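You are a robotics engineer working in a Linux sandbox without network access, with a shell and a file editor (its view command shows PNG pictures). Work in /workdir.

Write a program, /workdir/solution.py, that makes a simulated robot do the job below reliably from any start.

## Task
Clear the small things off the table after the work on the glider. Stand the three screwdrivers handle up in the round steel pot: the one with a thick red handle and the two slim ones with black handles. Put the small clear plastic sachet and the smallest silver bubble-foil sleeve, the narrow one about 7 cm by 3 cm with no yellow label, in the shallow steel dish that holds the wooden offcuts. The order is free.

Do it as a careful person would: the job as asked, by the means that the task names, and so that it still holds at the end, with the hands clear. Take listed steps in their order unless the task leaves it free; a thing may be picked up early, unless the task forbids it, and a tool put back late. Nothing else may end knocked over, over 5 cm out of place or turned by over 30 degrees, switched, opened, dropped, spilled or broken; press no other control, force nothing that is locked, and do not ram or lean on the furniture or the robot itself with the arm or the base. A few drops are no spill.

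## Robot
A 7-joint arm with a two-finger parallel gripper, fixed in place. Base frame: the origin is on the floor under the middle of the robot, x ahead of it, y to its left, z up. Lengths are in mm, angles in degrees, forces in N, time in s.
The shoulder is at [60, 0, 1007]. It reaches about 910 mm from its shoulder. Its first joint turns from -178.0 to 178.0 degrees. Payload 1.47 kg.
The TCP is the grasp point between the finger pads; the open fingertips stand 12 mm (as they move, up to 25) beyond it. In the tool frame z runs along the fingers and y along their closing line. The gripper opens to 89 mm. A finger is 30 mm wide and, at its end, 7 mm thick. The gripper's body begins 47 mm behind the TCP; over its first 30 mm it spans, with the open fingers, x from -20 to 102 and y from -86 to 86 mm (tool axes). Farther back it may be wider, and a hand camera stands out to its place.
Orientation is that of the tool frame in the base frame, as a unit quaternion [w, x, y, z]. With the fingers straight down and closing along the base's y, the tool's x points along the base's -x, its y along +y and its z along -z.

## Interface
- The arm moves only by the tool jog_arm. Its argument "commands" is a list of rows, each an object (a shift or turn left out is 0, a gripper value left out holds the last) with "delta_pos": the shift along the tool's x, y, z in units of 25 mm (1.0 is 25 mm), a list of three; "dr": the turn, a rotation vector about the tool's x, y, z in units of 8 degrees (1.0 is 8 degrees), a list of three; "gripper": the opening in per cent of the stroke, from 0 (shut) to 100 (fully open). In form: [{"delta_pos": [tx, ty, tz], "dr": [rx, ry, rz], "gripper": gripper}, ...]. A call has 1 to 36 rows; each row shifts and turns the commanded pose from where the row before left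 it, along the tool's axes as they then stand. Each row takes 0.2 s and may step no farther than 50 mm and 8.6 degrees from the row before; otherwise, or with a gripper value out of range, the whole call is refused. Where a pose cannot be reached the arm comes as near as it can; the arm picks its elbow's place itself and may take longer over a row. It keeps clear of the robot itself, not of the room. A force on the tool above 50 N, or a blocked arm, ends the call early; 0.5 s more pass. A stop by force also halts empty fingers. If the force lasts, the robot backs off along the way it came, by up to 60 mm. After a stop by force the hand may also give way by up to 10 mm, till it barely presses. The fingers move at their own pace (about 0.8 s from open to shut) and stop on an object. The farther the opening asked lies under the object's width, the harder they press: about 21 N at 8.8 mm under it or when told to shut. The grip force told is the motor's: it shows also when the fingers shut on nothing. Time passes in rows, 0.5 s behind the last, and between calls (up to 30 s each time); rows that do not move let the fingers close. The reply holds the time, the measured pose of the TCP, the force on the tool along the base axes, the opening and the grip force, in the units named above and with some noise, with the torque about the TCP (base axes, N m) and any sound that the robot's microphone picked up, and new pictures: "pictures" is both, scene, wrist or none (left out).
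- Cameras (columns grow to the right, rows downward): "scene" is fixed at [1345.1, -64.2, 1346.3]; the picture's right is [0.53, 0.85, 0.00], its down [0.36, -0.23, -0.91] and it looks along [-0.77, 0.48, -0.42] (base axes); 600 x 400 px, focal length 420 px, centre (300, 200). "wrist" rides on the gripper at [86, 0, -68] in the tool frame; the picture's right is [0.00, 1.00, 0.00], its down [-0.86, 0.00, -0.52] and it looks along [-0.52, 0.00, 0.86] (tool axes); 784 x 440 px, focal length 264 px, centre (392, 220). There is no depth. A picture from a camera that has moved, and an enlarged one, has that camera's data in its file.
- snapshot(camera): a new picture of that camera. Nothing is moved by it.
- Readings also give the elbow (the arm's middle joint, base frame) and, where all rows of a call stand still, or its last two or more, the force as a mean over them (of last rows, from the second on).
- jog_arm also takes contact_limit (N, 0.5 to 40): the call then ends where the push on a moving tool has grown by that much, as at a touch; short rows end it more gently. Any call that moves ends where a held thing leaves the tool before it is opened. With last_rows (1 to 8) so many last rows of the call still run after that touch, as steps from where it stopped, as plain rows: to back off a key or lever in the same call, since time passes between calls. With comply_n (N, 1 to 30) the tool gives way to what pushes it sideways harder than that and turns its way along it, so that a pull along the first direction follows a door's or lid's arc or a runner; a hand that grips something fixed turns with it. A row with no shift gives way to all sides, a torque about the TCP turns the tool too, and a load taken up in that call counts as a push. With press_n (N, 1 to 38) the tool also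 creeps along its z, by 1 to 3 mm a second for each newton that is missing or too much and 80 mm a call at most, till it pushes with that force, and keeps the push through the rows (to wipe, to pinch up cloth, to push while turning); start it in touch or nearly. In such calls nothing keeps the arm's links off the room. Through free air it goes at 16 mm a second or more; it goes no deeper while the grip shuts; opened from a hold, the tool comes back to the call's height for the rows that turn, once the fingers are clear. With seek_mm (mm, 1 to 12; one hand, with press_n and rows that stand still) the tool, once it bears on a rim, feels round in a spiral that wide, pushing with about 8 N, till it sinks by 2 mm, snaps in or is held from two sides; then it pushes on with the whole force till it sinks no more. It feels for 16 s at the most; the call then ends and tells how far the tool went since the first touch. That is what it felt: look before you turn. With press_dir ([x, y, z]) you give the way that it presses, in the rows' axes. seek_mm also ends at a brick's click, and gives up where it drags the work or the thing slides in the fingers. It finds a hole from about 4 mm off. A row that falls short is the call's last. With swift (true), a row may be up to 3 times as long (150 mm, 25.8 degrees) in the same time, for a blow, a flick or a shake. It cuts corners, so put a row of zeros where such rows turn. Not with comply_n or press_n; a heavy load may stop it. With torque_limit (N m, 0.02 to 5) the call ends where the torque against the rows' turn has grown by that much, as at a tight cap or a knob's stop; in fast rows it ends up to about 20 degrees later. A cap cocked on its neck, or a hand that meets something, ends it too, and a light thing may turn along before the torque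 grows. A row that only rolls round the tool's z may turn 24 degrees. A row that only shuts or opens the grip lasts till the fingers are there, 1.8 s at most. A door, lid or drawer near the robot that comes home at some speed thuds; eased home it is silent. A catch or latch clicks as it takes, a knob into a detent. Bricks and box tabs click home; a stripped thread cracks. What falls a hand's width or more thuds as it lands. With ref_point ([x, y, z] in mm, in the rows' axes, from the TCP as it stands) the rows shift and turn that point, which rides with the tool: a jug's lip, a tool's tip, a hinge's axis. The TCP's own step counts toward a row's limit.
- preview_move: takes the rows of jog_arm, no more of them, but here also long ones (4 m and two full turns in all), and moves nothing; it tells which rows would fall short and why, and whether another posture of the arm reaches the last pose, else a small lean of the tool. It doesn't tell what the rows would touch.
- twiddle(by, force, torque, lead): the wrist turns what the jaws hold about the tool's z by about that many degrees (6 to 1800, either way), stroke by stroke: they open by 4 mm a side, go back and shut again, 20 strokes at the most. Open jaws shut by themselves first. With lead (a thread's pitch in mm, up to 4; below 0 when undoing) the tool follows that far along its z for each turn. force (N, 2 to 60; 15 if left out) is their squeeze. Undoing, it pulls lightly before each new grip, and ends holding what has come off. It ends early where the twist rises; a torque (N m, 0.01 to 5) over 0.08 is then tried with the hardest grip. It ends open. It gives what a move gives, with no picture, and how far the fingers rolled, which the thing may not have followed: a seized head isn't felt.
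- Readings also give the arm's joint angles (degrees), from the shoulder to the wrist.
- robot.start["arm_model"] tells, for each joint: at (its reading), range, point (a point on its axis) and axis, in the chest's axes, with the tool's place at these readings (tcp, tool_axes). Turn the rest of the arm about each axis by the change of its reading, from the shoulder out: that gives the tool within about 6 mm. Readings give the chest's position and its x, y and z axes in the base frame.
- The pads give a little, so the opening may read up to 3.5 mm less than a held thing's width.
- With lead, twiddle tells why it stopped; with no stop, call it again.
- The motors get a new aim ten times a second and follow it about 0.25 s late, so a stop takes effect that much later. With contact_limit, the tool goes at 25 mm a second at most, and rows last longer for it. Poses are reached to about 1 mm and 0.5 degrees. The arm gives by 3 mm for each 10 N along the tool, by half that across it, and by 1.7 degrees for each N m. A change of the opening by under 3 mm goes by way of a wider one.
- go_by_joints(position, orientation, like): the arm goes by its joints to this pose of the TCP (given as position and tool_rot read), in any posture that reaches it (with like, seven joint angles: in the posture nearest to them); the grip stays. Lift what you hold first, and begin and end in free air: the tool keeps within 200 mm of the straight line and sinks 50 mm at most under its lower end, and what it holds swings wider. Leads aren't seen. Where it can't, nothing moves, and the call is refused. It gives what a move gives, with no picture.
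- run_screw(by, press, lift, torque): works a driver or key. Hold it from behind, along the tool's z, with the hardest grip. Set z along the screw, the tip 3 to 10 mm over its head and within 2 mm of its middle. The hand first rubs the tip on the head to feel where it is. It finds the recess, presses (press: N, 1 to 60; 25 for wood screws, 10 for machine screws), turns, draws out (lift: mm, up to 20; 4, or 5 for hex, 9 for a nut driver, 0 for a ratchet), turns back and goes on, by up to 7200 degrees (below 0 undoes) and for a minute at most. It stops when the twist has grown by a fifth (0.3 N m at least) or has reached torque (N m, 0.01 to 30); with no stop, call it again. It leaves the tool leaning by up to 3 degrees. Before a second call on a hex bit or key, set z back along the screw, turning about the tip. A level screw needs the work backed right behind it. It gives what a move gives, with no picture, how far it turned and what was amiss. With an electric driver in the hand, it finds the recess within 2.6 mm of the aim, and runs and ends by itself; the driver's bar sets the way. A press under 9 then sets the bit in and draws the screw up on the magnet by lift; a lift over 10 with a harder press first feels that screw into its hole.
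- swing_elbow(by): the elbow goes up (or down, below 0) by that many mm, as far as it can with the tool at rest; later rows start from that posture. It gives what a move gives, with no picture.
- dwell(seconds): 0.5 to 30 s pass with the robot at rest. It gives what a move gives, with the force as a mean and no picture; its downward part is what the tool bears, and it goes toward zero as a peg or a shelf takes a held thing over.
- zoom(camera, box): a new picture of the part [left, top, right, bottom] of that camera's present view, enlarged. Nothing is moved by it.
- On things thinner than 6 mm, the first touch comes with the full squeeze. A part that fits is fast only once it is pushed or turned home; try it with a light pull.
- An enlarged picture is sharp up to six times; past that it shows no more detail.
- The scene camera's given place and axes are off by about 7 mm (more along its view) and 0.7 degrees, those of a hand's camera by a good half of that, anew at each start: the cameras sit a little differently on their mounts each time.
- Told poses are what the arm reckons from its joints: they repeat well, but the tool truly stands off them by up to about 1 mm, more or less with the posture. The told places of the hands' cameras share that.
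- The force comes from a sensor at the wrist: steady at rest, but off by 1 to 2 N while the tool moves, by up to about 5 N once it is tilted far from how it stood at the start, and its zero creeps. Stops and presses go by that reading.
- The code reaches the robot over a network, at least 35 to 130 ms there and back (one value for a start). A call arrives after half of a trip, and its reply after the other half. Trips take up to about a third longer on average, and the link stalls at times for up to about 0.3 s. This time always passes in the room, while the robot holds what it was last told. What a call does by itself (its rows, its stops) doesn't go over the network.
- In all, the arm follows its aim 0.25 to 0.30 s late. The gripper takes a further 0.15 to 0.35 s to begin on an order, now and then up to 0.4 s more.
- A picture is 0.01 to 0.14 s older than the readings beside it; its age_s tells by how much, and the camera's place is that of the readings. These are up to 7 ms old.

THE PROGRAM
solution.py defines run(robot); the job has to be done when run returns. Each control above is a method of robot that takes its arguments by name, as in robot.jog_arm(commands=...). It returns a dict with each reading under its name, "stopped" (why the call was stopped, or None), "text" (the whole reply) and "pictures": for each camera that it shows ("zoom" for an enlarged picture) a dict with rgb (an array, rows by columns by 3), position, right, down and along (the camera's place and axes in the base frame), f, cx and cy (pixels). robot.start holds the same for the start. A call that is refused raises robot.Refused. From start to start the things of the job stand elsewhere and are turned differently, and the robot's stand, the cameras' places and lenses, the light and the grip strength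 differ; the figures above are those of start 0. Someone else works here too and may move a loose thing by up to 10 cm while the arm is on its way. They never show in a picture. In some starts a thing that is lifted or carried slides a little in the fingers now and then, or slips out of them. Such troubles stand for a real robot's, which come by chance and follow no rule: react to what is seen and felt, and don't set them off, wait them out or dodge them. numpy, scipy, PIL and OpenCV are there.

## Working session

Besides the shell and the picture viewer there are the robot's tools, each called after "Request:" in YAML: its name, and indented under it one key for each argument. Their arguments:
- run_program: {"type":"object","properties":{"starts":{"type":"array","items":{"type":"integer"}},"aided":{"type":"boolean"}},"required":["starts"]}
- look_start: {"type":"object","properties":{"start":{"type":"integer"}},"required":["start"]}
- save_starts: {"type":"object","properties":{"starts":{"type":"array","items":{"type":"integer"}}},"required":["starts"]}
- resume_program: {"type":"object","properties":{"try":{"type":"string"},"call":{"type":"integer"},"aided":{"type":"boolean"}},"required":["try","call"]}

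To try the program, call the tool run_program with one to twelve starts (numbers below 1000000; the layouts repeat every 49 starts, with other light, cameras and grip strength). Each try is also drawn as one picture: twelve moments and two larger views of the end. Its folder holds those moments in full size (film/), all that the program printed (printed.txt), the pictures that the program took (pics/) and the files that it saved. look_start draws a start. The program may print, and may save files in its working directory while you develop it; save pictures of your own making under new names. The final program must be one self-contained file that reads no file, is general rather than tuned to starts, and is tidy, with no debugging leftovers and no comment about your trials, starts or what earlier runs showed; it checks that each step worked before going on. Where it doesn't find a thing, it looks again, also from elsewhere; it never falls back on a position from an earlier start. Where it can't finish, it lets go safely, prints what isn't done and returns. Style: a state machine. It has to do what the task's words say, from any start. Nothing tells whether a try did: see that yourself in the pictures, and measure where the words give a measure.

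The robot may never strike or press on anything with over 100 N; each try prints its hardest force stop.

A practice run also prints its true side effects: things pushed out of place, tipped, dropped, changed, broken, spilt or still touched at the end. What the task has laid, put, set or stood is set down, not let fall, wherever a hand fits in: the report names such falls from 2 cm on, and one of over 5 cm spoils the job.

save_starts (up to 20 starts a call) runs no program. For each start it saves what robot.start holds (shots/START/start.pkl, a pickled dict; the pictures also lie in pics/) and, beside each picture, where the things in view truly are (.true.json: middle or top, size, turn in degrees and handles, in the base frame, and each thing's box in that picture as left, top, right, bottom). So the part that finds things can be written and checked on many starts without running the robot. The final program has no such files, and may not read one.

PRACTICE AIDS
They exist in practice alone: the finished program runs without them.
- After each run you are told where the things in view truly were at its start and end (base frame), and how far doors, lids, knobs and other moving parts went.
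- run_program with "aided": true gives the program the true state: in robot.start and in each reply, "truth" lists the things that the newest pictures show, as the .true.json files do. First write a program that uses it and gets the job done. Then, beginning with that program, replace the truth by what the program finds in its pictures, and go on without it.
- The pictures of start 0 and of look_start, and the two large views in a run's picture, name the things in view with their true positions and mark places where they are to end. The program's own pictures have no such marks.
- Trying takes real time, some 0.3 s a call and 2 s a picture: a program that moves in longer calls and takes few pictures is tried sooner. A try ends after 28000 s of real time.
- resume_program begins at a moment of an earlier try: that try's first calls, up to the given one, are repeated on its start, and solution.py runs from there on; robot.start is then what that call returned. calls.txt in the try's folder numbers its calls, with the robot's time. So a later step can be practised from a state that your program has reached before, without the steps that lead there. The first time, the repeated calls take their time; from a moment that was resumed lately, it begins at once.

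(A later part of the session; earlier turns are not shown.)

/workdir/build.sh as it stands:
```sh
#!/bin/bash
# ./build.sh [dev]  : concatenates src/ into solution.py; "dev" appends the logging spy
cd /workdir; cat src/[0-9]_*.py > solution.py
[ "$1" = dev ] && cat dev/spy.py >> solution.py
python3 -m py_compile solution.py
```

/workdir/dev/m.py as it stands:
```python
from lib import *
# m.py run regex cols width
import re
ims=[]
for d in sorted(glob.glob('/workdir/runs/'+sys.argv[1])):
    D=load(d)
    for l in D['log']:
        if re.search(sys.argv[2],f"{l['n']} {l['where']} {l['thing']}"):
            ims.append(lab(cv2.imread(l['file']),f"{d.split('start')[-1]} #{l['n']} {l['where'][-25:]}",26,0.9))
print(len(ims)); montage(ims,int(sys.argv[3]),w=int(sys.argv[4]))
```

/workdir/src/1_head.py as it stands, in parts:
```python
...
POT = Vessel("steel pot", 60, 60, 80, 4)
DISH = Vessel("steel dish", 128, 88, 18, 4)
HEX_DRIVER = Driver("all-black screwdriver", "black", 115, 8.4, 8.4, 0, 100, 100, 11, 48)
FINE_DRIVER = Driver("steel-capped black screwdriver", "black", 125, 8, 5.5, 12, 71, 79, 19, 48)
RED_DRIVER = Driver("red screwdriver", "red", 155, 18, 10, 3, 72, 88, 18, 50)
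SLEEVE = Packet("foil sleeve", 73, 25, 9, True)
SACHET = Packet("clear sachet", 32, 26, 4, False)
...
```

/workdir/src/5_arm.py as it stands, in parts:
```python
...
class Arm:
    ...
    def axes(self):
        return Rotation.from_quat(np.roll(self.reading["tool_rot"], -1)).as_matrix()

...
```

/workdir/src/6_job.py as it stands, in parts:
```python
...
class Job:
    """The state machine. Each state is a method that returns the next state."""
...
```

View /workdir/dev/a.png

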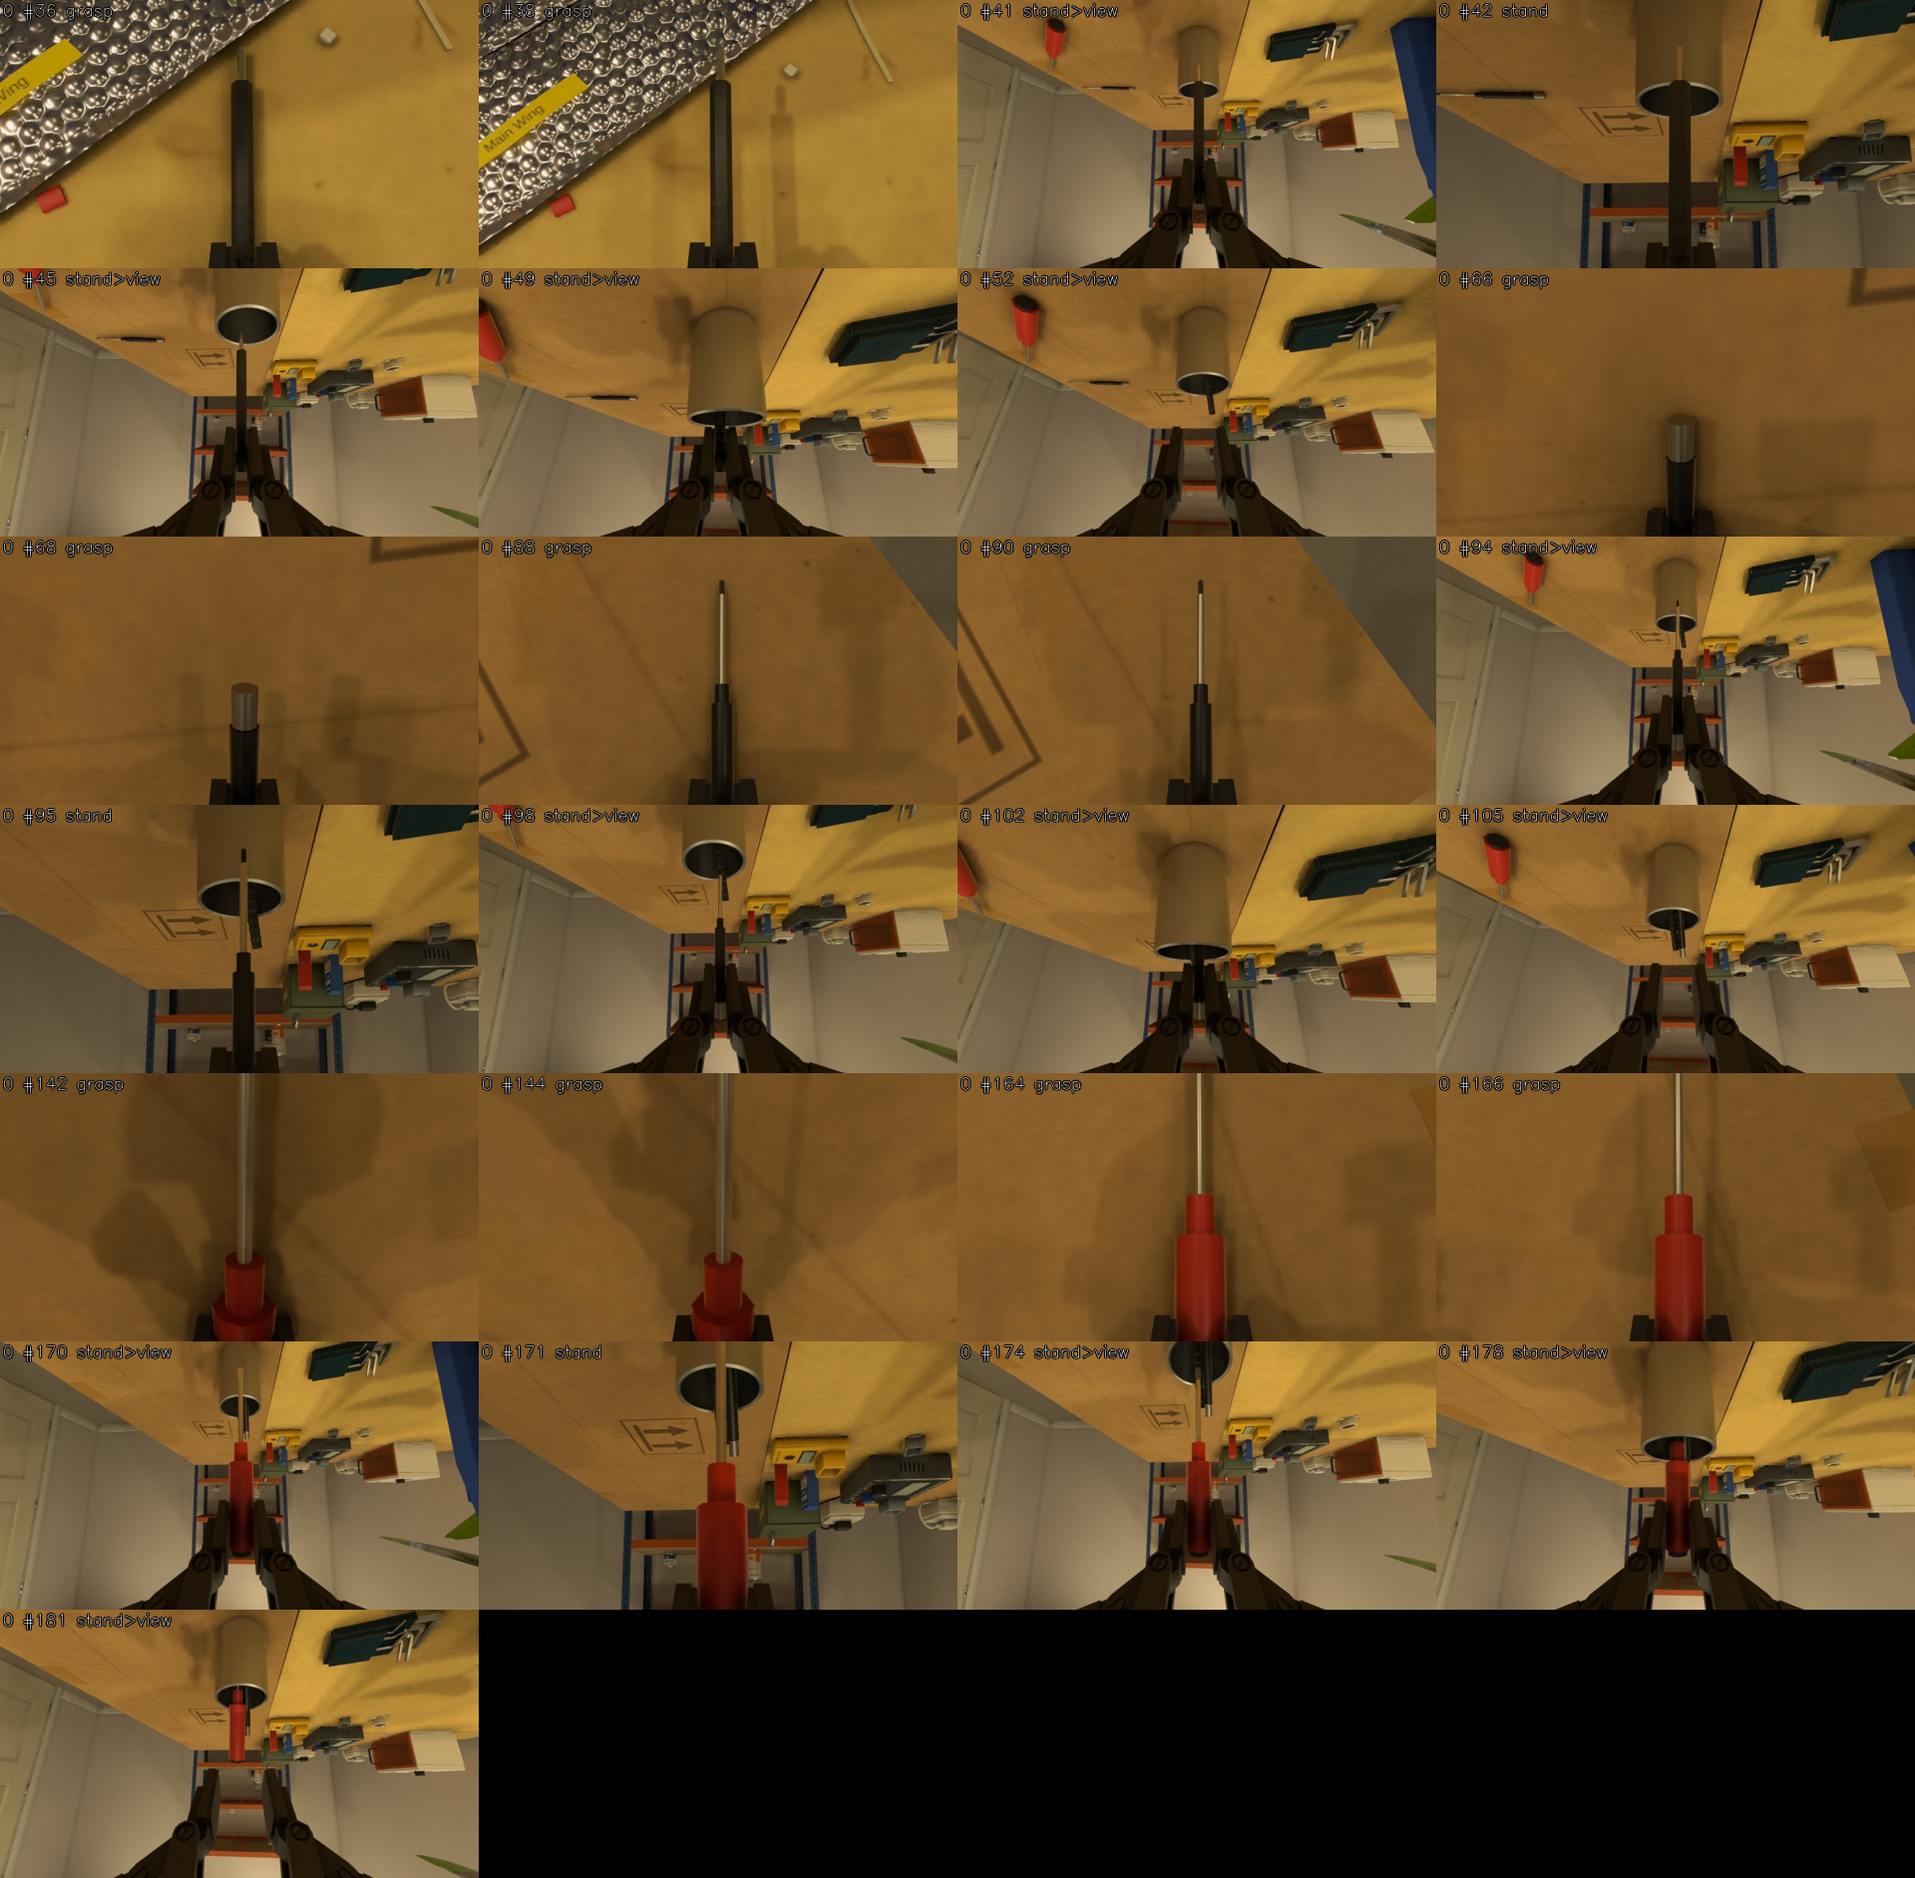

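```bash
cd /workdir && cat > dev/spy.py <<'E'


# ======== development logging
import pickle as _pk, sys as _sys, traceback as _tb
_TN={'hex driver':HEX_DRIVER,'precision screwdriver':FINE_DRIVER,'flat screwdriver':RED_DRIVER,'padded propeller sleeve':SLEEVE,'small spares sachet':SACHET,'brush pot':POT,'parts dish':DISH}
def _v(a,n=0): return '['+' '.join(f'{x:.{n}f}' for x in a)+']'
class _Spy:
    def __init__(s,robot):
        s._r=robot; s.start=robot.start; s.Refused=robot.Refused; s.log=[]; s.last=robot.start; s.job=None; s.f=open('trace.txt','w'); s.n=0; s.arm=Arm(robot); s.T={}
    def true(s,r):
        j=s.job; o=''
        for t in r.get('truth') or []:
            th=_TN.get(t['name'])
            if th is None: continue
            c=np.array(t['centre'])
            if j.hold and th is j.hold.thing:
                d=s.arm.axes.T@(c-s.arm.position); m=j.hold.origin+(j.hold.axis*th.length/2 if isinstance(th,Driver) else 0)
                el=np.degrees(np.arcsin(np.clip(abs((s.arm.axes@j.hold.axis)[2]),0,1)))
                o+=f" HELD {_v(d-m)} tilt {t.get('tilt')}/{el:.0f}"
            elif t['name'] in s.T and np.linalg.norm(c-s.T[t['name']])>3: o+=f" MOVED {t['name']} {_v(c-s.T[t['name']])} tilt {t.get('tilt')}"
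            s.T[t['name']]=c
        return o
    def __getattr__(s,name):
        fn=getattr(s._r,name)
        def call(**k):
            s.n+=1
            st='>'.join(f.name for f in _tb.extract_stack()[:-1] if f.name not in('run','jog','<module>','follow','picture','<listcomp>','<genexpr>') and f.filename==call.__code__.co_filename)
            r=fn(**k); j=s.job
            if 'position' in r:
                s.last=s.arm.reading=r; snd=[l for l in r['text'].split('\n') if 'sound' in l or 'heard' in l]
                stop=(r['stopped'] or ''); stop='TOUCH' if 'as much as was asked' in stop else stop[:140]
                print(s.n,f"t{r['time']:.0f}",st,_v(s.arm.pose,1),'o',r['opening'],'g',r['grip_force'],'F',_v(r['force'],1),'q',_v(r['joint angles']),stop,snd or '',s.true(r),file=s.f)
            elif name=='preview_move':
                if 'short' in r['text']: print(s.n,'  preview',r['text'][18:130],file=s.f)
            else:
                e=dict(r,at=s.last['position'],rot=s.last['tool_rot'],opening=s.last['opening'],where=st,n=s.n,thing=j.thing.name if j.thing else None,
                  hold=None if not j.hold else {k:v for k,v in vars(j.hold).items() if k!='thing'},done=[t.name for t in j.done],places={t.name:(p.xy.copy(),p.yaw) for t,p in j.places.items()},laid={t.name:v for t,v in j.laid.items()})
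                e=_pk.loads(_pk.dumps(e))
                for p in e['pictures'].values(): del p['rgb']
                s.log.append(e)
                print(s.n,'  PIC',st,s.true(r),file=s.f)
            s.f.flush()
            return r
        return call
_print=print
def run(robot):
    global print
    spy=_Spy(robot); job=spy.job=Job(spy)
    def print(*a,**k):
        if 'file' not in k: _print('   >>>',*a,file=spy.f)
        _print(*a,**k)
    try: job.run()
    finally:
        _pk.dump(dict(log=spy.log,mount=job.mount,table=job.table and (job.table.z,job.table.tone),clutter=job.space and job.space.clutter,edge=job.space and job.space.edge),open('log.pkl','wb'))
E
./build.sh dev
```

```text
(no output)
```

Request:
run_program:
  starts: [1,2,3,4,5,6,7,8]
  aided: true

```text
start 1: the program ran to its end; ended at 269 s after 184 calls; force stops 0; side effects: none; picture: runs/008_start1/film.png
truly, at the start (base frame, mm): hex driver middle [554.0, 441.0, 804.0], turned -151.0 degrees; brush pot middle [617.0, 135.0, 840.0], turned -115.0 degrees; foam model stand middle [726.0, 638.0, 943.0], turned -45.0 degrees; precision screwdriver middle [701.0, -24.0, 804.0], turned -171.0 degrees; flat screwdriver middle [457.0, 6.0, 809.0], turned -101.0 degrees; padded propeller sleeve middle [244.0, 546.0, 804.0], turned 111.0 degrees; parts dish middle [360.0, 347.0, 809.0], turned -45.0 degrees; small spares sachet middle [167.0, 386.0, 802.0], turned -136.0 degrees; balsa offcut middle [373.0, 315.0, 810.0], turned -65.0 degrees; balsa offcut middle [358.0, 347.0, 810.0], turned -95.0 degrees
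truly, at the end (base frame, mm): hex driver middle [618.0, 127.0, 854.0], turned -43.0 degrees; brush pot middle [617.0, 135.0, 840.0], turned -115.0 degrees; foam model stand middle [726.0, 638.0, 943.0], turned -45.0 degrees; precision screwdriver middle [628.0, 137.0, 858.0], turned -41.0 degrees; flat screwdriver middle [619.0, 129.0, 876.0], turned -50.0 degrees; padded propeller sleeve middle [389.0, 345.0, 808.0], turned 103.0 degrees; parts dish middle [359.0, 348.0, 809.0], turned -46.0 degrees; small spares sachet middle [324.0, 358.0, 806.0], turned -103.0 degrees; balsa offcut middle [370.0, 315.0, 810.0], turned -65.0 degrees; balsa offcut middle [357.0, 347.0, 810.0], turned -95.0 degrees; balsa offcut middle [341.0, 380.0, 810.0], turned -126.0 degrees
truly, parts that move: port aileron turns from -18 (shut) to 18 (open) degrees: 0 at the start, 0 to 0 on the way, 0 at the end; starboard aileron turns from -18 (shut) to 18 (open) degrees: 5.5 at the start, 5.5 to 5.5 on the way, 5.5 at the end; checker test button slides from 0 (shut) to 2 (open) mm: -0 at the start, -0 to -0 on the way, -0 at the end; servo tester knob turns from -70 (shut) to 70 (open) degrees: 0 at the start, 0 to 0 on the way, 0 at the end; top table drawer unit drawer slides from 0 (shut) to 445 (open) mm: 0 at the start, 0 to 0 on the way, 0 at the end
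touch True 0.22431237850651087
touch True 0.4936226834435047
touch True 0.1459116135174554
room [-1.8, -2.5, -2.9, -2.9, -3.0]
touch 9.899999999999977
room [-1.4, -1.8, -1.8, -1.7, -2.4]
touch 4.2000000000000455

start 2: the program ran to its end; ended at 338 s after 232 calls; force stops 0; side effects: none; picture: runs/008_start2/film.png
truly, at the start (base frame, mm): hex driver middle [654.0, -80.0, 804.0], turned 164.0 degrees; brush pot middle [536.0, -282.0, 840.0], turned 4.0 degrees; foam model stand middle [915.0, -63.0, 943.0], turned -90.0 degrees; precision screwdriver middle [595.0, -476.0, 804.0], turned -137.0 degrees; flat screwdriver middle [377.0, -329.0, 809.0], turned 35.0 degrees; padded propeller sleeve middle [458.0, 176.0, 804.0], turned -54.0 degrees; parts dish middle [450.0, -10.0, 809.0], turned -90.0 degrees; small spares sachet middle [364.0, 198.0, 802.0], turned 68.0 degrees; balsa offcut middle [460.0, 25.0, 810.0], turned -170.0 degrees; balsa offcut middle [448.0, -8.0, 810.0], turned -140.0 degrees; balsa offcut middle [436.0, -41.0, 810.0], turned -110.0 degrees; port aileron middle [801.0, 109.0, 1086.0], turned to 0.0 degrees (shut -18.0, open 18.0)
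truly, at the end (base frame, mm): hex driver middle [528.0, -287.0, 854.0], turned -97.0 degrees; brush pot middle [536.0, -282.0, 840.0], turned 4.0 degrees; foam model stand middle [915.0, -63.0, 943.0], turned -90.0 degrees; precision screwdriver middle [540.0, -290.0, 858.0], turned -100.0 degrees; flat screwdriver middle [534.0, -287.0, 875.0], turned -105.0 degrees; padded propeller sleeve middle [461.0, -28.0, 808.0], turned -140.0 degrees; parts dish middle [450.0, -6.0, 809.0], turned -91.0 degrees; small spares sachet middle [426.0, 25.0, 806.0], turned 37.0 degrees; balsa offcut middle [435.0, -37.0, 810.0], turned -111.0 degrees; balsa offcut middle [450.0, -9.0, 810.0], turned -131.0 degrees; balsa offcut middle [460.0, 29.0, 810.0], turned -171.0 degrees; starboard aileron middle [798.0, -209.0, 1086.0], turned to 5.5 degrees (shut -18.0, open 18.0); hex key holder middle [671.0, -304.0, 810.0], turned 102.0 degrees; large hex key middle [682.0, -305.0, 808.0], turned 102.0 degrees; largest hex key middle [685.0, -296.0, 808.0], turned 102.0 degrees; cable tie offcut middle [714.0, -180.0, 801.0], turned -90.0 degrees
truly, parts that move: port aileron turns from -18 (shut) to 18 (open) degrees: 0 at the start, 0 to 0 on the way, 0 at the end; servo tester knob turns from -70 (shut) to 70 (open) degrees: 0 at the start, 0 to 0 on the way, 0 at the end; starboard aileron turns from -18 (shut) to 18 (open) degrees: 5.5 at the start, 5.5 to 5.5 on the way, 5.5 at the end; checker test button slides from 0 (shut) to 2 (open) mm: -0 at the start, -0 to -0 on the way, -0 at the end; battery checker bay contact slides from 0 (shut) to 2 (open) mm: -0 at the start, -0 to -0 on the way, -0 at the end
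touch True -0.47281095511459625
turn: stopped in row 12: the held thing left the tool; the commanded pose is now the measured one
touch True 1.4381936953685681
touch True 0.8104966335729387
room [-2.1, -2.3, -2.9, -2.6, -3.0]
touch 11.5
room [0.5, -0.8, -0.8, -1.8, -1.8]
touch 0.2999999999999545

start 3: the program ran to its end; ended at 305 s after 208 calls; force stops 0; side effects: none; picture: runs/008_start3/film.png
truly, at the start (base frame, mm): hex driver middle [625.0, 441.0, 804.0], turned -151.0 degrees; brush pot middle [561.0, 220.0, 840.0], turned 177.0 degrees; foam model stand middle [797.0, 638.0, 943.0], turned -45.0 degrees; precision screwdriver middle [812.0, 38.0, 804.0], turned -77.0 degrees; flat screwdriver middle [648.0, -30.0, 809.0], turned 127.0 degrees; padded propeller sleeve middle [360.0, 528.0, 804.0], turned 69.0 degrees; parts dish middle [431.0, 347.0, 809.0], turned -45.0 degrees; small spares sachet middle [296.0, 369.0, 802.0], turned 99.0 degrees; balsa offcut middle [443.0, 315.0, 810.0], turned -65.0 degrees; balsa offcut middle [428.0, 347.0, 810.0], turned -95.0 degrees
truly, at the end (base frame, mm): hex driver middle [563.0, 212.0, 854.0], turned -21.0 degrees; brush pot middle [561.0, 220.0, 840.0], turned 177.0 degrees; foam model stand middle [797.0, 638.0, 943.0], turned -45.0 degrees; precision screwdriver middle [571.0, 224.0, 858.0], turned -32.0 degrees; flat screwdriver middle [565.0, 217.0, 875.0], turned -40.0 degrees; padded propeller sleeve middle [459.0, 344.0, 808.0], turned 119.0 degrees; parts dish middle [431.0, 349.0, 809.0], turned -45.0 degrees; small spares sachet middle [388.0, 353.0, 806.0], turned 84.0 degrees; balsa offcut middle [440.0, 313.0, 810.0], turned -60.0 degrees; balsa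 offcut middle [427.0, 345.0, 810.0], turned -94.0 degrees; balsa offcut middle [413.0, 380.0, 810.0], turned -125.0 degrees
truly, parts that move: starboard aileron turns from -18 (shut) to 18 (open) degrees: 5.5 at the start, 5.5 to 5.5 on the way, 5.5 at the end; port aileron turns from -18 (shut) to 18 (open) degrees: 0 at the start, 0 to 0 on the way, 0 at the end; checker test button slides from 0 (shut) to 2 (open) mm: -0 at the start, -0 to -0 on the way, -0 at the end; charger mode dial turns from -35 (shut) to 35 (open) degrees: -35 at the start, -35 to -35 on the way, -35 at the end; charger current dial turns from -35 (shut) to 35 (open) degrees: -35 at the start, -35 to -35 on the way, -35 at the end; servo tester knob turns from -70 (shut) to 70 (open) degrees: 0 at the start, 0 to 0 on the way, 0 at the end
touch True 0.3283840598005554
touch True 0.7939430674455252
touch True -0.05102337769835685
room [-2.2, -2.5, -2.3, -3.0, -3.0]
touch 4.0
room [-1.1, -2.1, -2.3, -2.3, -2.4]
touch -0.10000000000002274

start 4: the program ran to its end; ended at 316 s after 223 calls; force stops 0; side effects: none; picture: runs/008_start4/film.png
truly, at the start (base frame, mm): hex driver middle [589.0, 476.0, 804.0], turned -151.0 degrees; brush pot middle [670.0, 254.0, 840.0], turned 171.0 degrees; foam model stand middle [761.0, 674.0, 943.0], turned -45.0 degrees; precision screwdriver middle [697.0, -72.0, 804.0], turned 152.0 degrees; flat screwdriver middle [660.0, 130.0, 809.0], turned -44.0 degrees; padded propeller sleeve middle [346.0, 567.0, 804.0], turned 50.0 degrees; parts dish middle [396.0, 382.0, 809.0], turned -45.0 degrees; small spares sachet middle [176.0, 432.0, 802.0], turned -36.0 degrees; balsa offcut middle [408.0, 350.0, 810.0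], turned -65.0 degrees; balsa offcut middle [393.0, 382.0, 810.0], turned -95.0 degrees; balsa offcut middle [378.0, 414.0, 810.0], turned -125.0 degrees; starboard aileron middle [782.0, 488.0, 1086.0], turned to 5.5 degrees (shut -18.0, open 18.0)
truly, at the end (base frame, mm): hex driver middle [682.0, 248.0, 859.0], turned -11.0 degrees; brush pot middle [670.0, 254.0, 840.0], turned 171.0 degrees; foam model stand middle [761.0, 674.0, 943.0], turned -45.0 degrees; precision screwdriver middle [672.0, 247.0, 858.0], turned -66.0 degrees; flat screwdriver middle [664.0, 242.0, 873.0], turned -77.0 degrees; padded propeller sleeve middle [424.0, 382.0, 808.0], turned 117.0 degrees; parts dish middle [394.0, 383.0, 809.0], turned -45.0 degrees; small spares sachet middle [360.0, 393.0, 806.0], turned -87.0 degrees; balsa offcut middle [406.0, 350.0, 810.0], turned -61.0 degrees; balsa offcut middle [393.0, 380.0, 810.0], turned -100.0 degrees; balsa offcut middle [377.0, 415.0, 810.0], turned -125.0 degrees
truly, parts that move: starboard aileron turns from -18 (shut) to 18 (open) degrees: 5.5 at the start, 5.5 to 5.5 on the way, 5.5 at the end; port aileron turns from -18 (shut) to 18 (open) degrees: 0 at the start, 0 to 0 on the way, 0 at the end; checker test button slides from 0 (shut) to 2 (open) mm: -0 at the start, -0 to -0 on the way, -0 at the end; second folding propeller half turns from 0 (shut) to 85 (open) degrees: -0 at the start, -0 to -0 on the way, -0 at the end
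grasp: the all-black screwdriver is not between the fingers
touch True 0.7587142012602044
touch True 0.7220580941781236
touch True 1.8989047091940847
room [-2.3, -2.5, -2.2, -3.0, -3.0]
touch 6.0
room [-1.3, -1.2, -1.3, -1.6, -1.9]
touch 2.599999999999909

start 5: the program ran to its end; ended at 319 s after 211 calls; force stops 0; side effects: none; picture: runs/008_start5/film.png
truly, at the start (base frame, mm): hex driver middle [589.0, 476.0, 804.0], turned -151.0 degrees; brush pot middle [575.0, 301.0, 840.0], turned -96.0 degrees; foam model stand middle [761.0, 674.0, 943.0], turned -45.0 degrees; precision screwdriver middle [567.0, 139.0, 804.0], turned -59.0 degrees; flat screwdriver middle [332.0, 172.0, 809.0], turned 172.0 degrees; padded propeller sleeve middle [379.0, 560.0, 804.0], turned -131.0 degrees; parts dish middle [396.0, 382.0, 809.0], turned -45.0 degrees
truly, at the end (base frame, mm): hex driver middle [580.0, 308.0, 854.0], turned 102.0 degrees; brush pot middle [575.0, 301.0, 840.0], turned -96.0 degrees; foam model stand middle [761.0, 674.0, 943.0], turned -45.0 degrees; precision screwdriver middle [568.0, 307.0, 858.0], turned 103.0 degrees; flat screwdriver middle [576.0, 307.0, 876.0], turned 94.0 degrees; padded propeller sleeve middle [415.0, 370.0, 808.0], turned -99.0 degrees; parts dish middle [391.0, 385.0, 809.0], turned -46.0 degrees; small spares sachet middle [353.0, 390.0, 806.0], turned 83.0 degrees; balsa offcut middle [401.0, 352.0, 810.0], turned -71.0 degrees; balsa offcut middle [394.0, 384.0, 810.0], turned -84.0 degrees; balsa offcut middle [374.0, 417.0, 810.0], turned -126.0 degrees
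truly, parts that move: starboard aileron turns from -18 (shut) to 18 (open) degrees: 5.5 at the start, 5.5 to 5.5 on the way, 5.5 at the end; checker test button slides from 0 (shut) to 2 (open) mm: -0 at the start, -0 to -0 on the way, -0 at the end; port aileron turns from -18 (shut) to 18 (open) degrees: 0 at the start, 0 to 0 on the way, 0 at the end; servo tester knob turns from -70 (shut) to 70 (open) degrees: 0 at the start, 0 to 0 on the way, 0 at the end; top table drawer unit drawer slides from 0 (shut) to 445 (open) mm: 0 at the start, 0 to 0 on the way, 0 at the end
touch True 0.691149338749824
touch True -0.42572875666871823
touch True 1.7945843187562787
room [-2.7, -3.0, -2.3, -3.1, -2.5]
touch 11.200000000000045
room [0.5, -0.8, -0.8, -1.8, -1.6]
touch 0.2999999999999545

start 6: the program ran to its end; ended at 314 s after 211 calls; force stops 0; side effects: none; picture: runs/008_start6/film.png
truly, at the start (base frame, mm): hex driver middle [654.0, -30.0, 804.0], turned 164.0 degrees; brush pot middle [526.0, -188.0, 840.0], turned -36.0 degrees; foam model stand middle [915.0, -12.0, 943.0], turned -90.0 degrees; precision screwdriver middle [385.0, -522.0, 804.0], turned 114.0 degrees; flat screwdriver middle [271.0, -103.0, 809.0], turned 48.0 degrees; padded propeller sleeve middle [542.0, 209.0, 804.0], turned -45.0 degrees; parts dish middle [450.0, 40.0, 809.0], turned -90.0 degrees; small spares sachet middle [388.0, 264.0, 802.0], turned -98.0 degrees; balsa offcut middle [448.0, 42.0, 810.0], turned -140.0 degrees; balsa offcut middle [460.0, 75.0, 810.0], turned -170.0 degrees; balsa offcut middle [436.0, 9.0, 810.0], turned -110.0 degrees; port aileron middle [801.0, 159.0, 1086.0], turned to 0.0 degrees (shut -18.0, open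 18.0)
truly, at the end (base frame, mm): hex driver middle [521.0, -195.0, 854.0], turned -77.0 degrees; brush pot middle [526.0, -188.0, 840.0], turned -36.0 degrees; foam model stand middle [915.0, -12.0, 943.0], turned -90.0 degrees; precision screwdriver middle [534.0, -194.0, 858.0], turned -79.0 degrees; flat screwdriver middle [526.0, -193.0, 875.0], turned -88.0 degrees; padded propeller sleeve middle [468.0, 16.0, 808.0], turned 73.0 degrees; parts dish middle [450.0, 41.0, 809.0], turned -90.0 degrees; small spares sachet middle [431.0, 71.0, 806.0], turned -149.0 degrees; balsa offcut middle [434.0, 10.0, 810.0], turned -105.0 degrees; balsa offcut middle [447.0, 42.0, 810.0], turned -134.0 degrees; starboard aileron middle [798.0, -158.0, 1086.0], turned to 5.5 degrees (shut -18.0, open 18.0); balsa offcut middle [460.0, 76.0, 810.0], turned -170.0 degrees; hex key holder middle [671.0, -254.0, 810.0], turned 102.0 degrees; largest hex key middle [685.0, -246.0, 808.0], turned 102.0 degrees; carbon glider wing middle [819.0, 0.0, 1095.0], turned -90.0 degrees; shrink tube offcut middle [669.0, 45.0, 801.0], turned -80.0 degrees
truly, parts that move: port aileron turns from -18 (shut) to 18 (open) degrees: 0 at the start, 0 to 0 on the way, 0 at the end; second folding propeller half turns from 0 (shut) to 85 (open) degrees: -0 at the start, -0 to -0 on the way, -0 at the end; servo tester knob turns from -70 (shut) to 70 (open) degrees: 0 at the start, 0 to 0 on the way, 0 at the end; starboard aileron turns from -18 (shut) to 18 (open) degrees: 5.5 at the start, 5.5 to 5.5 on the way, 5.5 at the end; checker test button slides from 0 (shut) to 2 (open) mm: -0 at the start, -0 to -0 on the way, -0 at the end; battery safe lid turns from 0 (shut) to 108 (open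) degrees: -0 at the start, -0 to -0 on the way, -0 at the end
grasp: the all-black screwdriver is not between the fingers
touch True 0.5907644698870627
touch True 0.6494402550478071
touch True 1.5974199327965835
room [-2.3, -2.4, -2.5, -2.9, -3.0]
touch 5.100000000000023
room [-1.2, -1.4, -1.5, -1.6, -1.8]
touch -0.20000000000004547

start 7: the program ran to its end; ended at 339 s after 229 calls; force stops 0; side effects: none; picture: runs/008_start7/film.png
truly, at the start (base frame, mm): hex driver middle [654.0, -80.0, 804.0], turned 164.0 degrees; brush pot middle [511.0, -345.0, 840.0], turned 106.0 degrees; foam model stand middle [915.0, -63.0, 943.0], turned -90.0 degrees; precision screwdriver middle [527.0, -521.0, 804.0], turned 44.0 degrees; flat screwdriver middle [422.0, -118.0, 809.0], turned -164.0 degrees; padded propeller sleeve middle [520.0, 122.0, 804.0], turned -56.0 degrees; parts dish middle [450.0, -10.0, 809.0], turned -90.0 degrees; small spares sachet middle [368.0, 143.0, 802.0], turned 142.0 degrees; balsa offcut middle [448.0, -8.0, 810.0], turned -140.0 degrees; balsa offcut middle [436.0, -41.0, 810.0], turned -110.0 degrees; balsa offcut middle [460.0, 25.0, 810.0], turned -170.0 degrees; port aileron middle [801.0, 109.0, 1086.0], turned to 0.0 degrees (shut -18.0, open 18.0); carbon glider wing middle [819.0, -50.0, 1095.0], turned -90.0 degrees
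truly, at the end (base frame, mm): hex driver middle [503.0, -350.0, 854.0], turned -97.0 degrees; brush pot middle [511.0, -345.0, 840.0], turned 106.0 degrees; foam model stand middle [915.0, -63.0, 943.0], turned -90.0 degrees; precision screwdriver middle [515.0, -353.0, 858.0], turned -101.0 degrees; flat screwdriver middle [507.0, -349.0, 875.0], turned -109.0 degrees; padded propeller sleeve middle [463.0, -29.0, 808.0], turned -117.0 degrees; parts dish middle [450.0, -7.0, 809.0], turned -90.0 degrees; small spares sachet middle [423.0, 26.0, 806.0], turned 38.0 degrees; balsa offcut middle [435.0, -38.0, 810.0], turned -110.0 degrees; balsa offcut middle [447.0, -7.0, 810.0], turned -127.0 degrees; starboard aileron middle [798.0, -209.0, 1086.0], turned to 5.5 degrees (shut -18.0, open 18.0); balsa offcut middle [460.0, 27.0, 810.0], turned -170.0 degrees; finest hex key middle [660.0, -276.0, 818.0], turned 102.0 degrees; fine hex key middle [664.0, -283.0, 820.0], turned 102.0 degrees; hex key holder middle [671.0, -304.0, 810.0], turned 102.0 degrees
truly, parts that move: port aileron turns from -18 (shut) to 18 (open) degrees: 0 at the start, 0 to 0 on the way, 0 at the end; servo tester knob turns from -70 (shut) to 70 (open) degrees: 0 at the start, 0 to 0 on the way, 0 at the end; starboard aileron turns from -18 (shut) to 18 (open) degrees: 5.5 at the start, 5.5 to 5.5 on the way, 5.5 at the end; checker test button slides from 0 (shut) to 2 (open) mm: -0 at the start, -0 to -0 on the way, -0 at the end
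touch True 1.1784087552615574
grasp: the steel-capped black screwdriver is not between the fingers
touch True 0.09399924652132086
touch True 1.9674895484804438
room [-2.5, -2.3, -2.3, -2.5, -2.9]
touch 11.100000000000023
room [-0.4, -1.2, -1.5, -1.8, -1.6]
touch 0.10000000000002274

start 8: the program ran to its end; ended at 354 s after 248 calls; force stops 0; side effects: none; picture: runs/008_start8/film.png
truly, at the start (base frame, mm): hex driver middle [589.0, 406.0, 804.0], turned -151.0 degrees; brush pot middle [736.0, 128.0, 840.0], turned -71.0 degrees; foam model stand middle [761.0, 603.0, 943.0], turned -45.0 degrees; precision screwdriver middle [668.0, -147.0, 804.0], turned 53.0 degrees; flat screwdriver middle [501.0, -61.0, 809.0], turned -26.0 degrees; padded propeller sleeve middle [305.0, 533.0, 804.0], turned -92.0 degrees; parts dish middle [396.0, 311.0, 809.0], turned -45.0 degrees; small spares sachet middle [274.0, 390.0, 802.0], turned -71.0 degrees; balsa offcut middle [408.0, 279.0, 810.0], turned -65.0 degrees; balsa offcut middle [393.0, 311.0, 810.0], turned -95.0 degrees; balsa offcut middle [378.0, 343.0, 810.0], turned -125.0 degrees; starboard aileron middle [782.0, 417.0, 1086.0], turned to 5.5 degrees (shut -18.0, open 18.0); carbon glider wing middle [685.0, 544.0, 1095.0], turned -45.0 degrees; port aileron middle [559.0, 644.0, 1086.0], turned to 0.0 degrees (shut -18.0, open 18.0)
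truly, at the end (base frame, mm): hex driver middle [737.0, 119.0, 854.0], turned -30.0 degrees; brush pot middle [736.0, 128.0, 840.0], turned -71.0 degrees; foam model stand middle [761.0, 603.0, 943.0], turned -45.0 degrees; precision screwdriver middle [745.0, 129.0, 858.0], turned -34.0 degrees; flat screwdriver middle [740.0, 124.0, 875.0], turned -37.0 degrees; padded propeller sleeve middle [420.0, 298.0, 808.0], turned -93.0 degrees; parts dish middle [396.0, 311.0, 809.0], turned -45.0 degrees; small spares sachet middle [363.0, 323.0, 806.0], turned -111.0 degrees; balsa offcut middle [406.0, 279.0, 810.0], turned -74.0 degrees; balsa offcut middle [393.0, 311.0, 810.0], turned -95.0 degrees; balsa offcut middle [379.0, 344.0, 810.0], turned -125.0 degrees
truly, parts that move: starboard aileron turns from -18 (shut) to 18 (open) degrees: 5.5 at the start, 5.5 to 5.5 on the way, 5.5 at the end; port aileron turns from -18 (shut) to 18 (open) degrees: 0 at the start, 0 to 0 on the way, 0 at the end; checker test button slides from 0 (shut) to 2 (open) mm: -0 at the start, -0 to -0 on the way, -0 at the end; charger mode dial turns from -35 (shut) to 35 (open) degrees: -35 at the start, -35 to -35 on the way, -35 at the end; servo tester knob turns from -70 (shut) to 70 (open) degrees: 0 at the start, 0 to 0 on the way, 0 at the end
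touch True 2.2542560864989127
approach: the steel-capped black screwdriver no longer shows where it lay
touch True -1.1065301015532896
touch True 1.800291630680249
room [-2.4, -2.9, -2.8, -2.1, -3.0]
touch 11.199999999999932
room [-0.3, -0.4, -0.4, -1.2, -1.5]
touch 11.200000000000045
```

```bash
cd /workdir && cat > dev/ev2.py <<'E'
import sys,glob,re
for d in sorted(glob.glob('/workdir/runs/'+sys.argv[1]),key=lambda d:(d.split('_start')[0],int(d.split('start')[-1]))):
    print('==',d.split('/')[-1]); last=None
    for l in open(d+'/trace.txt'):
        w=l.split(); m=re.search(r'HELD \[(.*?)\] tilt (\S+)/(\S+)',l); head=' '.join(w[:3])
        if m:
            v=[float(x) for x in m.group(1).split()]+[float(m.group(2))-float(m.group(3))]
            if max(abs(a-b) for a,b in zip(v,last or [0]*4))>3.5: print('  ',head,m.group(0),re.findall(r' o \S+ g \S+',l)); last=v
        elif 'grasp' in l: last=None
        if 'MOVED' in l and 'stand>' not in l and 'lay>' not in l: print('  ',head,l[l.index('MOVED'):].strip())
        if 'sound' in l or 'heard' in l or 'stopped' in l: print('  ',head,l[l.rfind(']',0,150):].strip()[:150])
        if '>>>' in l and 'room' not in l and 'touch' not in l: print(l.rstrip()[:150])
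E
python3 dev/ev2.py '008*'
```

```text
== 008_start1
   50 t81 stand>grip HELD [4 9 7] tilt 59/80 [' o 22.5 g 0.0']
   80 t129 stand>grip HELD [4 3 9] tilt 60/80 [' o 22.5 g 0.2']
   112 t178 stand>grip HELD [-2 -1 11] tilt 74/86 [' o 32.1 g 0.1']
   136 t210 lay>travel HELD [0 4 1] tilt 1/0 [' o 24.3 g 13.0']
   141 t216 lay>grip HELD [-2 3 12] tilt 0/0 [' o 29.7 g 0.0']
   171 t254 lay>feel HELD [4 0 1] tilt 0/0 [' o 28.8 g 23.5']
   173 t256 lay>grip HELD [2 -1 5] tilt 0/0 [' o 33.6 g 0.1']
== 008_start2
   50 t80 stand>grip HELD [1 4 7] tilt 60/80 [' o 22.4 g 0.0']
   72 t111 turn>set_down>travel HELD [51 35 40] tilt 0/0 [' o 0.0 g 20.5']
   72 t111 turn>set_down>travel ] stopped in row 12: the held thing left the tool; the commanded pose is now the measured one   HELD [51 35 40] tilt 0/0
   >>> turn: stopped 
   >>> turn: stopped in row 12: the held thing left the tool; the commanded pose is now the measured one
   102 t157 stand>grip HELD [3 -0 10] tilt 59/80 [' o 22.4 g 0.1']
   120 PIC grasp HELD [5 -0 1] tilt 1/0 []
   160 t247 stand>grip HELD [0 -1 11] tilt 66/86 [' o 32.0 g 0.1']
   187 t281 lay>feel HELD [-4 1 0] tilt 1/0 [' o 24.5 g 10.2']
   189 t284 lay>grip HELD [0 1 12] tilt 0/1 [' o 29.6 g 0.1']
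== 008_start3
   50 t82 stand>grip HELD [-7 8 10] tilt 71/80 [' o 22.4 g 0.1']
   65 t106 grasp>grip MOVED precision screwdriver [-5 -2 0] tilt 3
   102 t162 stand>grip HELD [6 4 6] tilt 60/80 [' o 22.4 g 0.1']
   136 t216 stand>grip HELD [-1 1 11] tilt 66/86 [' o 32.0 g 0.0']
   165 t254 lay>grip HELD [1 3 5] tilt 0/0 [' o 29.6 g 0.0']
== 008_start4
   31 t52 grasp>move MOVED hex driver [-89 -1 0] tilt 0
   >>> grasp: the all-black screwdriver is not between the fingers
   68 t102 stand>grip HELD [-3 11 5] tilt 73/80 [' o 22.4 g 0.0']
   151 t227 stand>grip HELD [-1 -5 2] tilt 82/86 [' o 32.1 g 0.0']
   180 t264 lay>grip HELD [1 2 5] tilt 0/0 [' o 29.5 g 0.1']
   203 PIC grasp HELD [4 2 -2] tilt 0/0 []
== 008_start5
   50 t83 stand>grip HELD [-4 3 8] tilt 71/80 [' o 22.3 g 0.1']
   102 t168 stand>grip HELD [3 0 6] tilt 60/80 [' o 22.3 g 0.0']
   135 t220 stand>grip HELD [0 -2 10] tilt 70/86 [' o 32.0 g 0.0']
   167 t261 lay>grip HELD [-6 -2 13] tilt 0/0 [' o 29.7 g 0.1']
== 008_start6
   31 t52 grasp>move MOVED hex driver [-38 35 0] tilt 0
   >>> grasp: the all-black screwdriver is not between the fingers
   70 t107 stand>grip HELD [3 4 7] tilt 60/80 [' o 22.3 g 0.0']
   103 t160 stand>grip HELD [4 2 8] tilt 61/80 [' o 22.3 g 0.1']
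   136 t213 stand>grip HELD [1 -1 10] tilt 66/86 [' o 32.0 g 0.1']
   165 t254 lay>grip HELD [0 1 6] tilt 0/0 [' o 29.7 g 0.0']
== 008_start7
   50 t82 stand>grip HELD [5 6 6] tilt 59/80 [' o 22.4 g 0.1']
   83 t129 grasp>move MOVED precision screwdriver [-21 -47 0] tilt 0
   >>> grasp: the steel-capped black screwdriver is not between the fingers
   123 t192 stand>grip HELD [4 1 6] tilt 75/80 [' o 22.4 g 0.1']
   156 t240 stand>grip HELD [2 -2 10] tilt 66/86 [' o 32.0 g 0.0']
   185 t280 lay>grip HELD [-1 2 12] tilt 0/0 [' o 29.4 g 0.0']
== 008_start8
   40 t66 stand>travel HELD [-2 1 4] tilt 91/90 [' o 7.7 g 27.9']
   50 t80 stand>grip HELD [-7 5 10] tilt 79/80 [' o 22.4 g 0.1']
   58 t94 approach>travel MOVED precision screwdriver [-21 97 0] tilt 0
   >>> approach: the steel-capped black screwdriver no longer shows where it lay
   117 t180 stand>grip HELD [2 3 8] tilt 87/80 [' o 22.4 g 0.1']
   166 t250 stand HELD [0 -1 4] tilt 92/90 [' o 17.9 g 27.2']
   173 t263 stand>grip HELD [-0 1 13] tilt 67/86 [' o 32.0 g 0.1']
   205 t305 lay>grip HELD [-6 -2 13] tilt 0/0 [' o 29.6 g 0.1']
   228 PIC grasp HELD [4 2 0] tilt 0/0 []
   237 t341 lay>grip HELD [5 -0 12] tilt 0/0 [' o 33.6 g 0.1']
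```

```bash
cd /workdir/dev; python3 m.py '008_start[128]' '(locate.*close_view|lay).*(sleeve|sachet)' 5 390
```

```text
30
```

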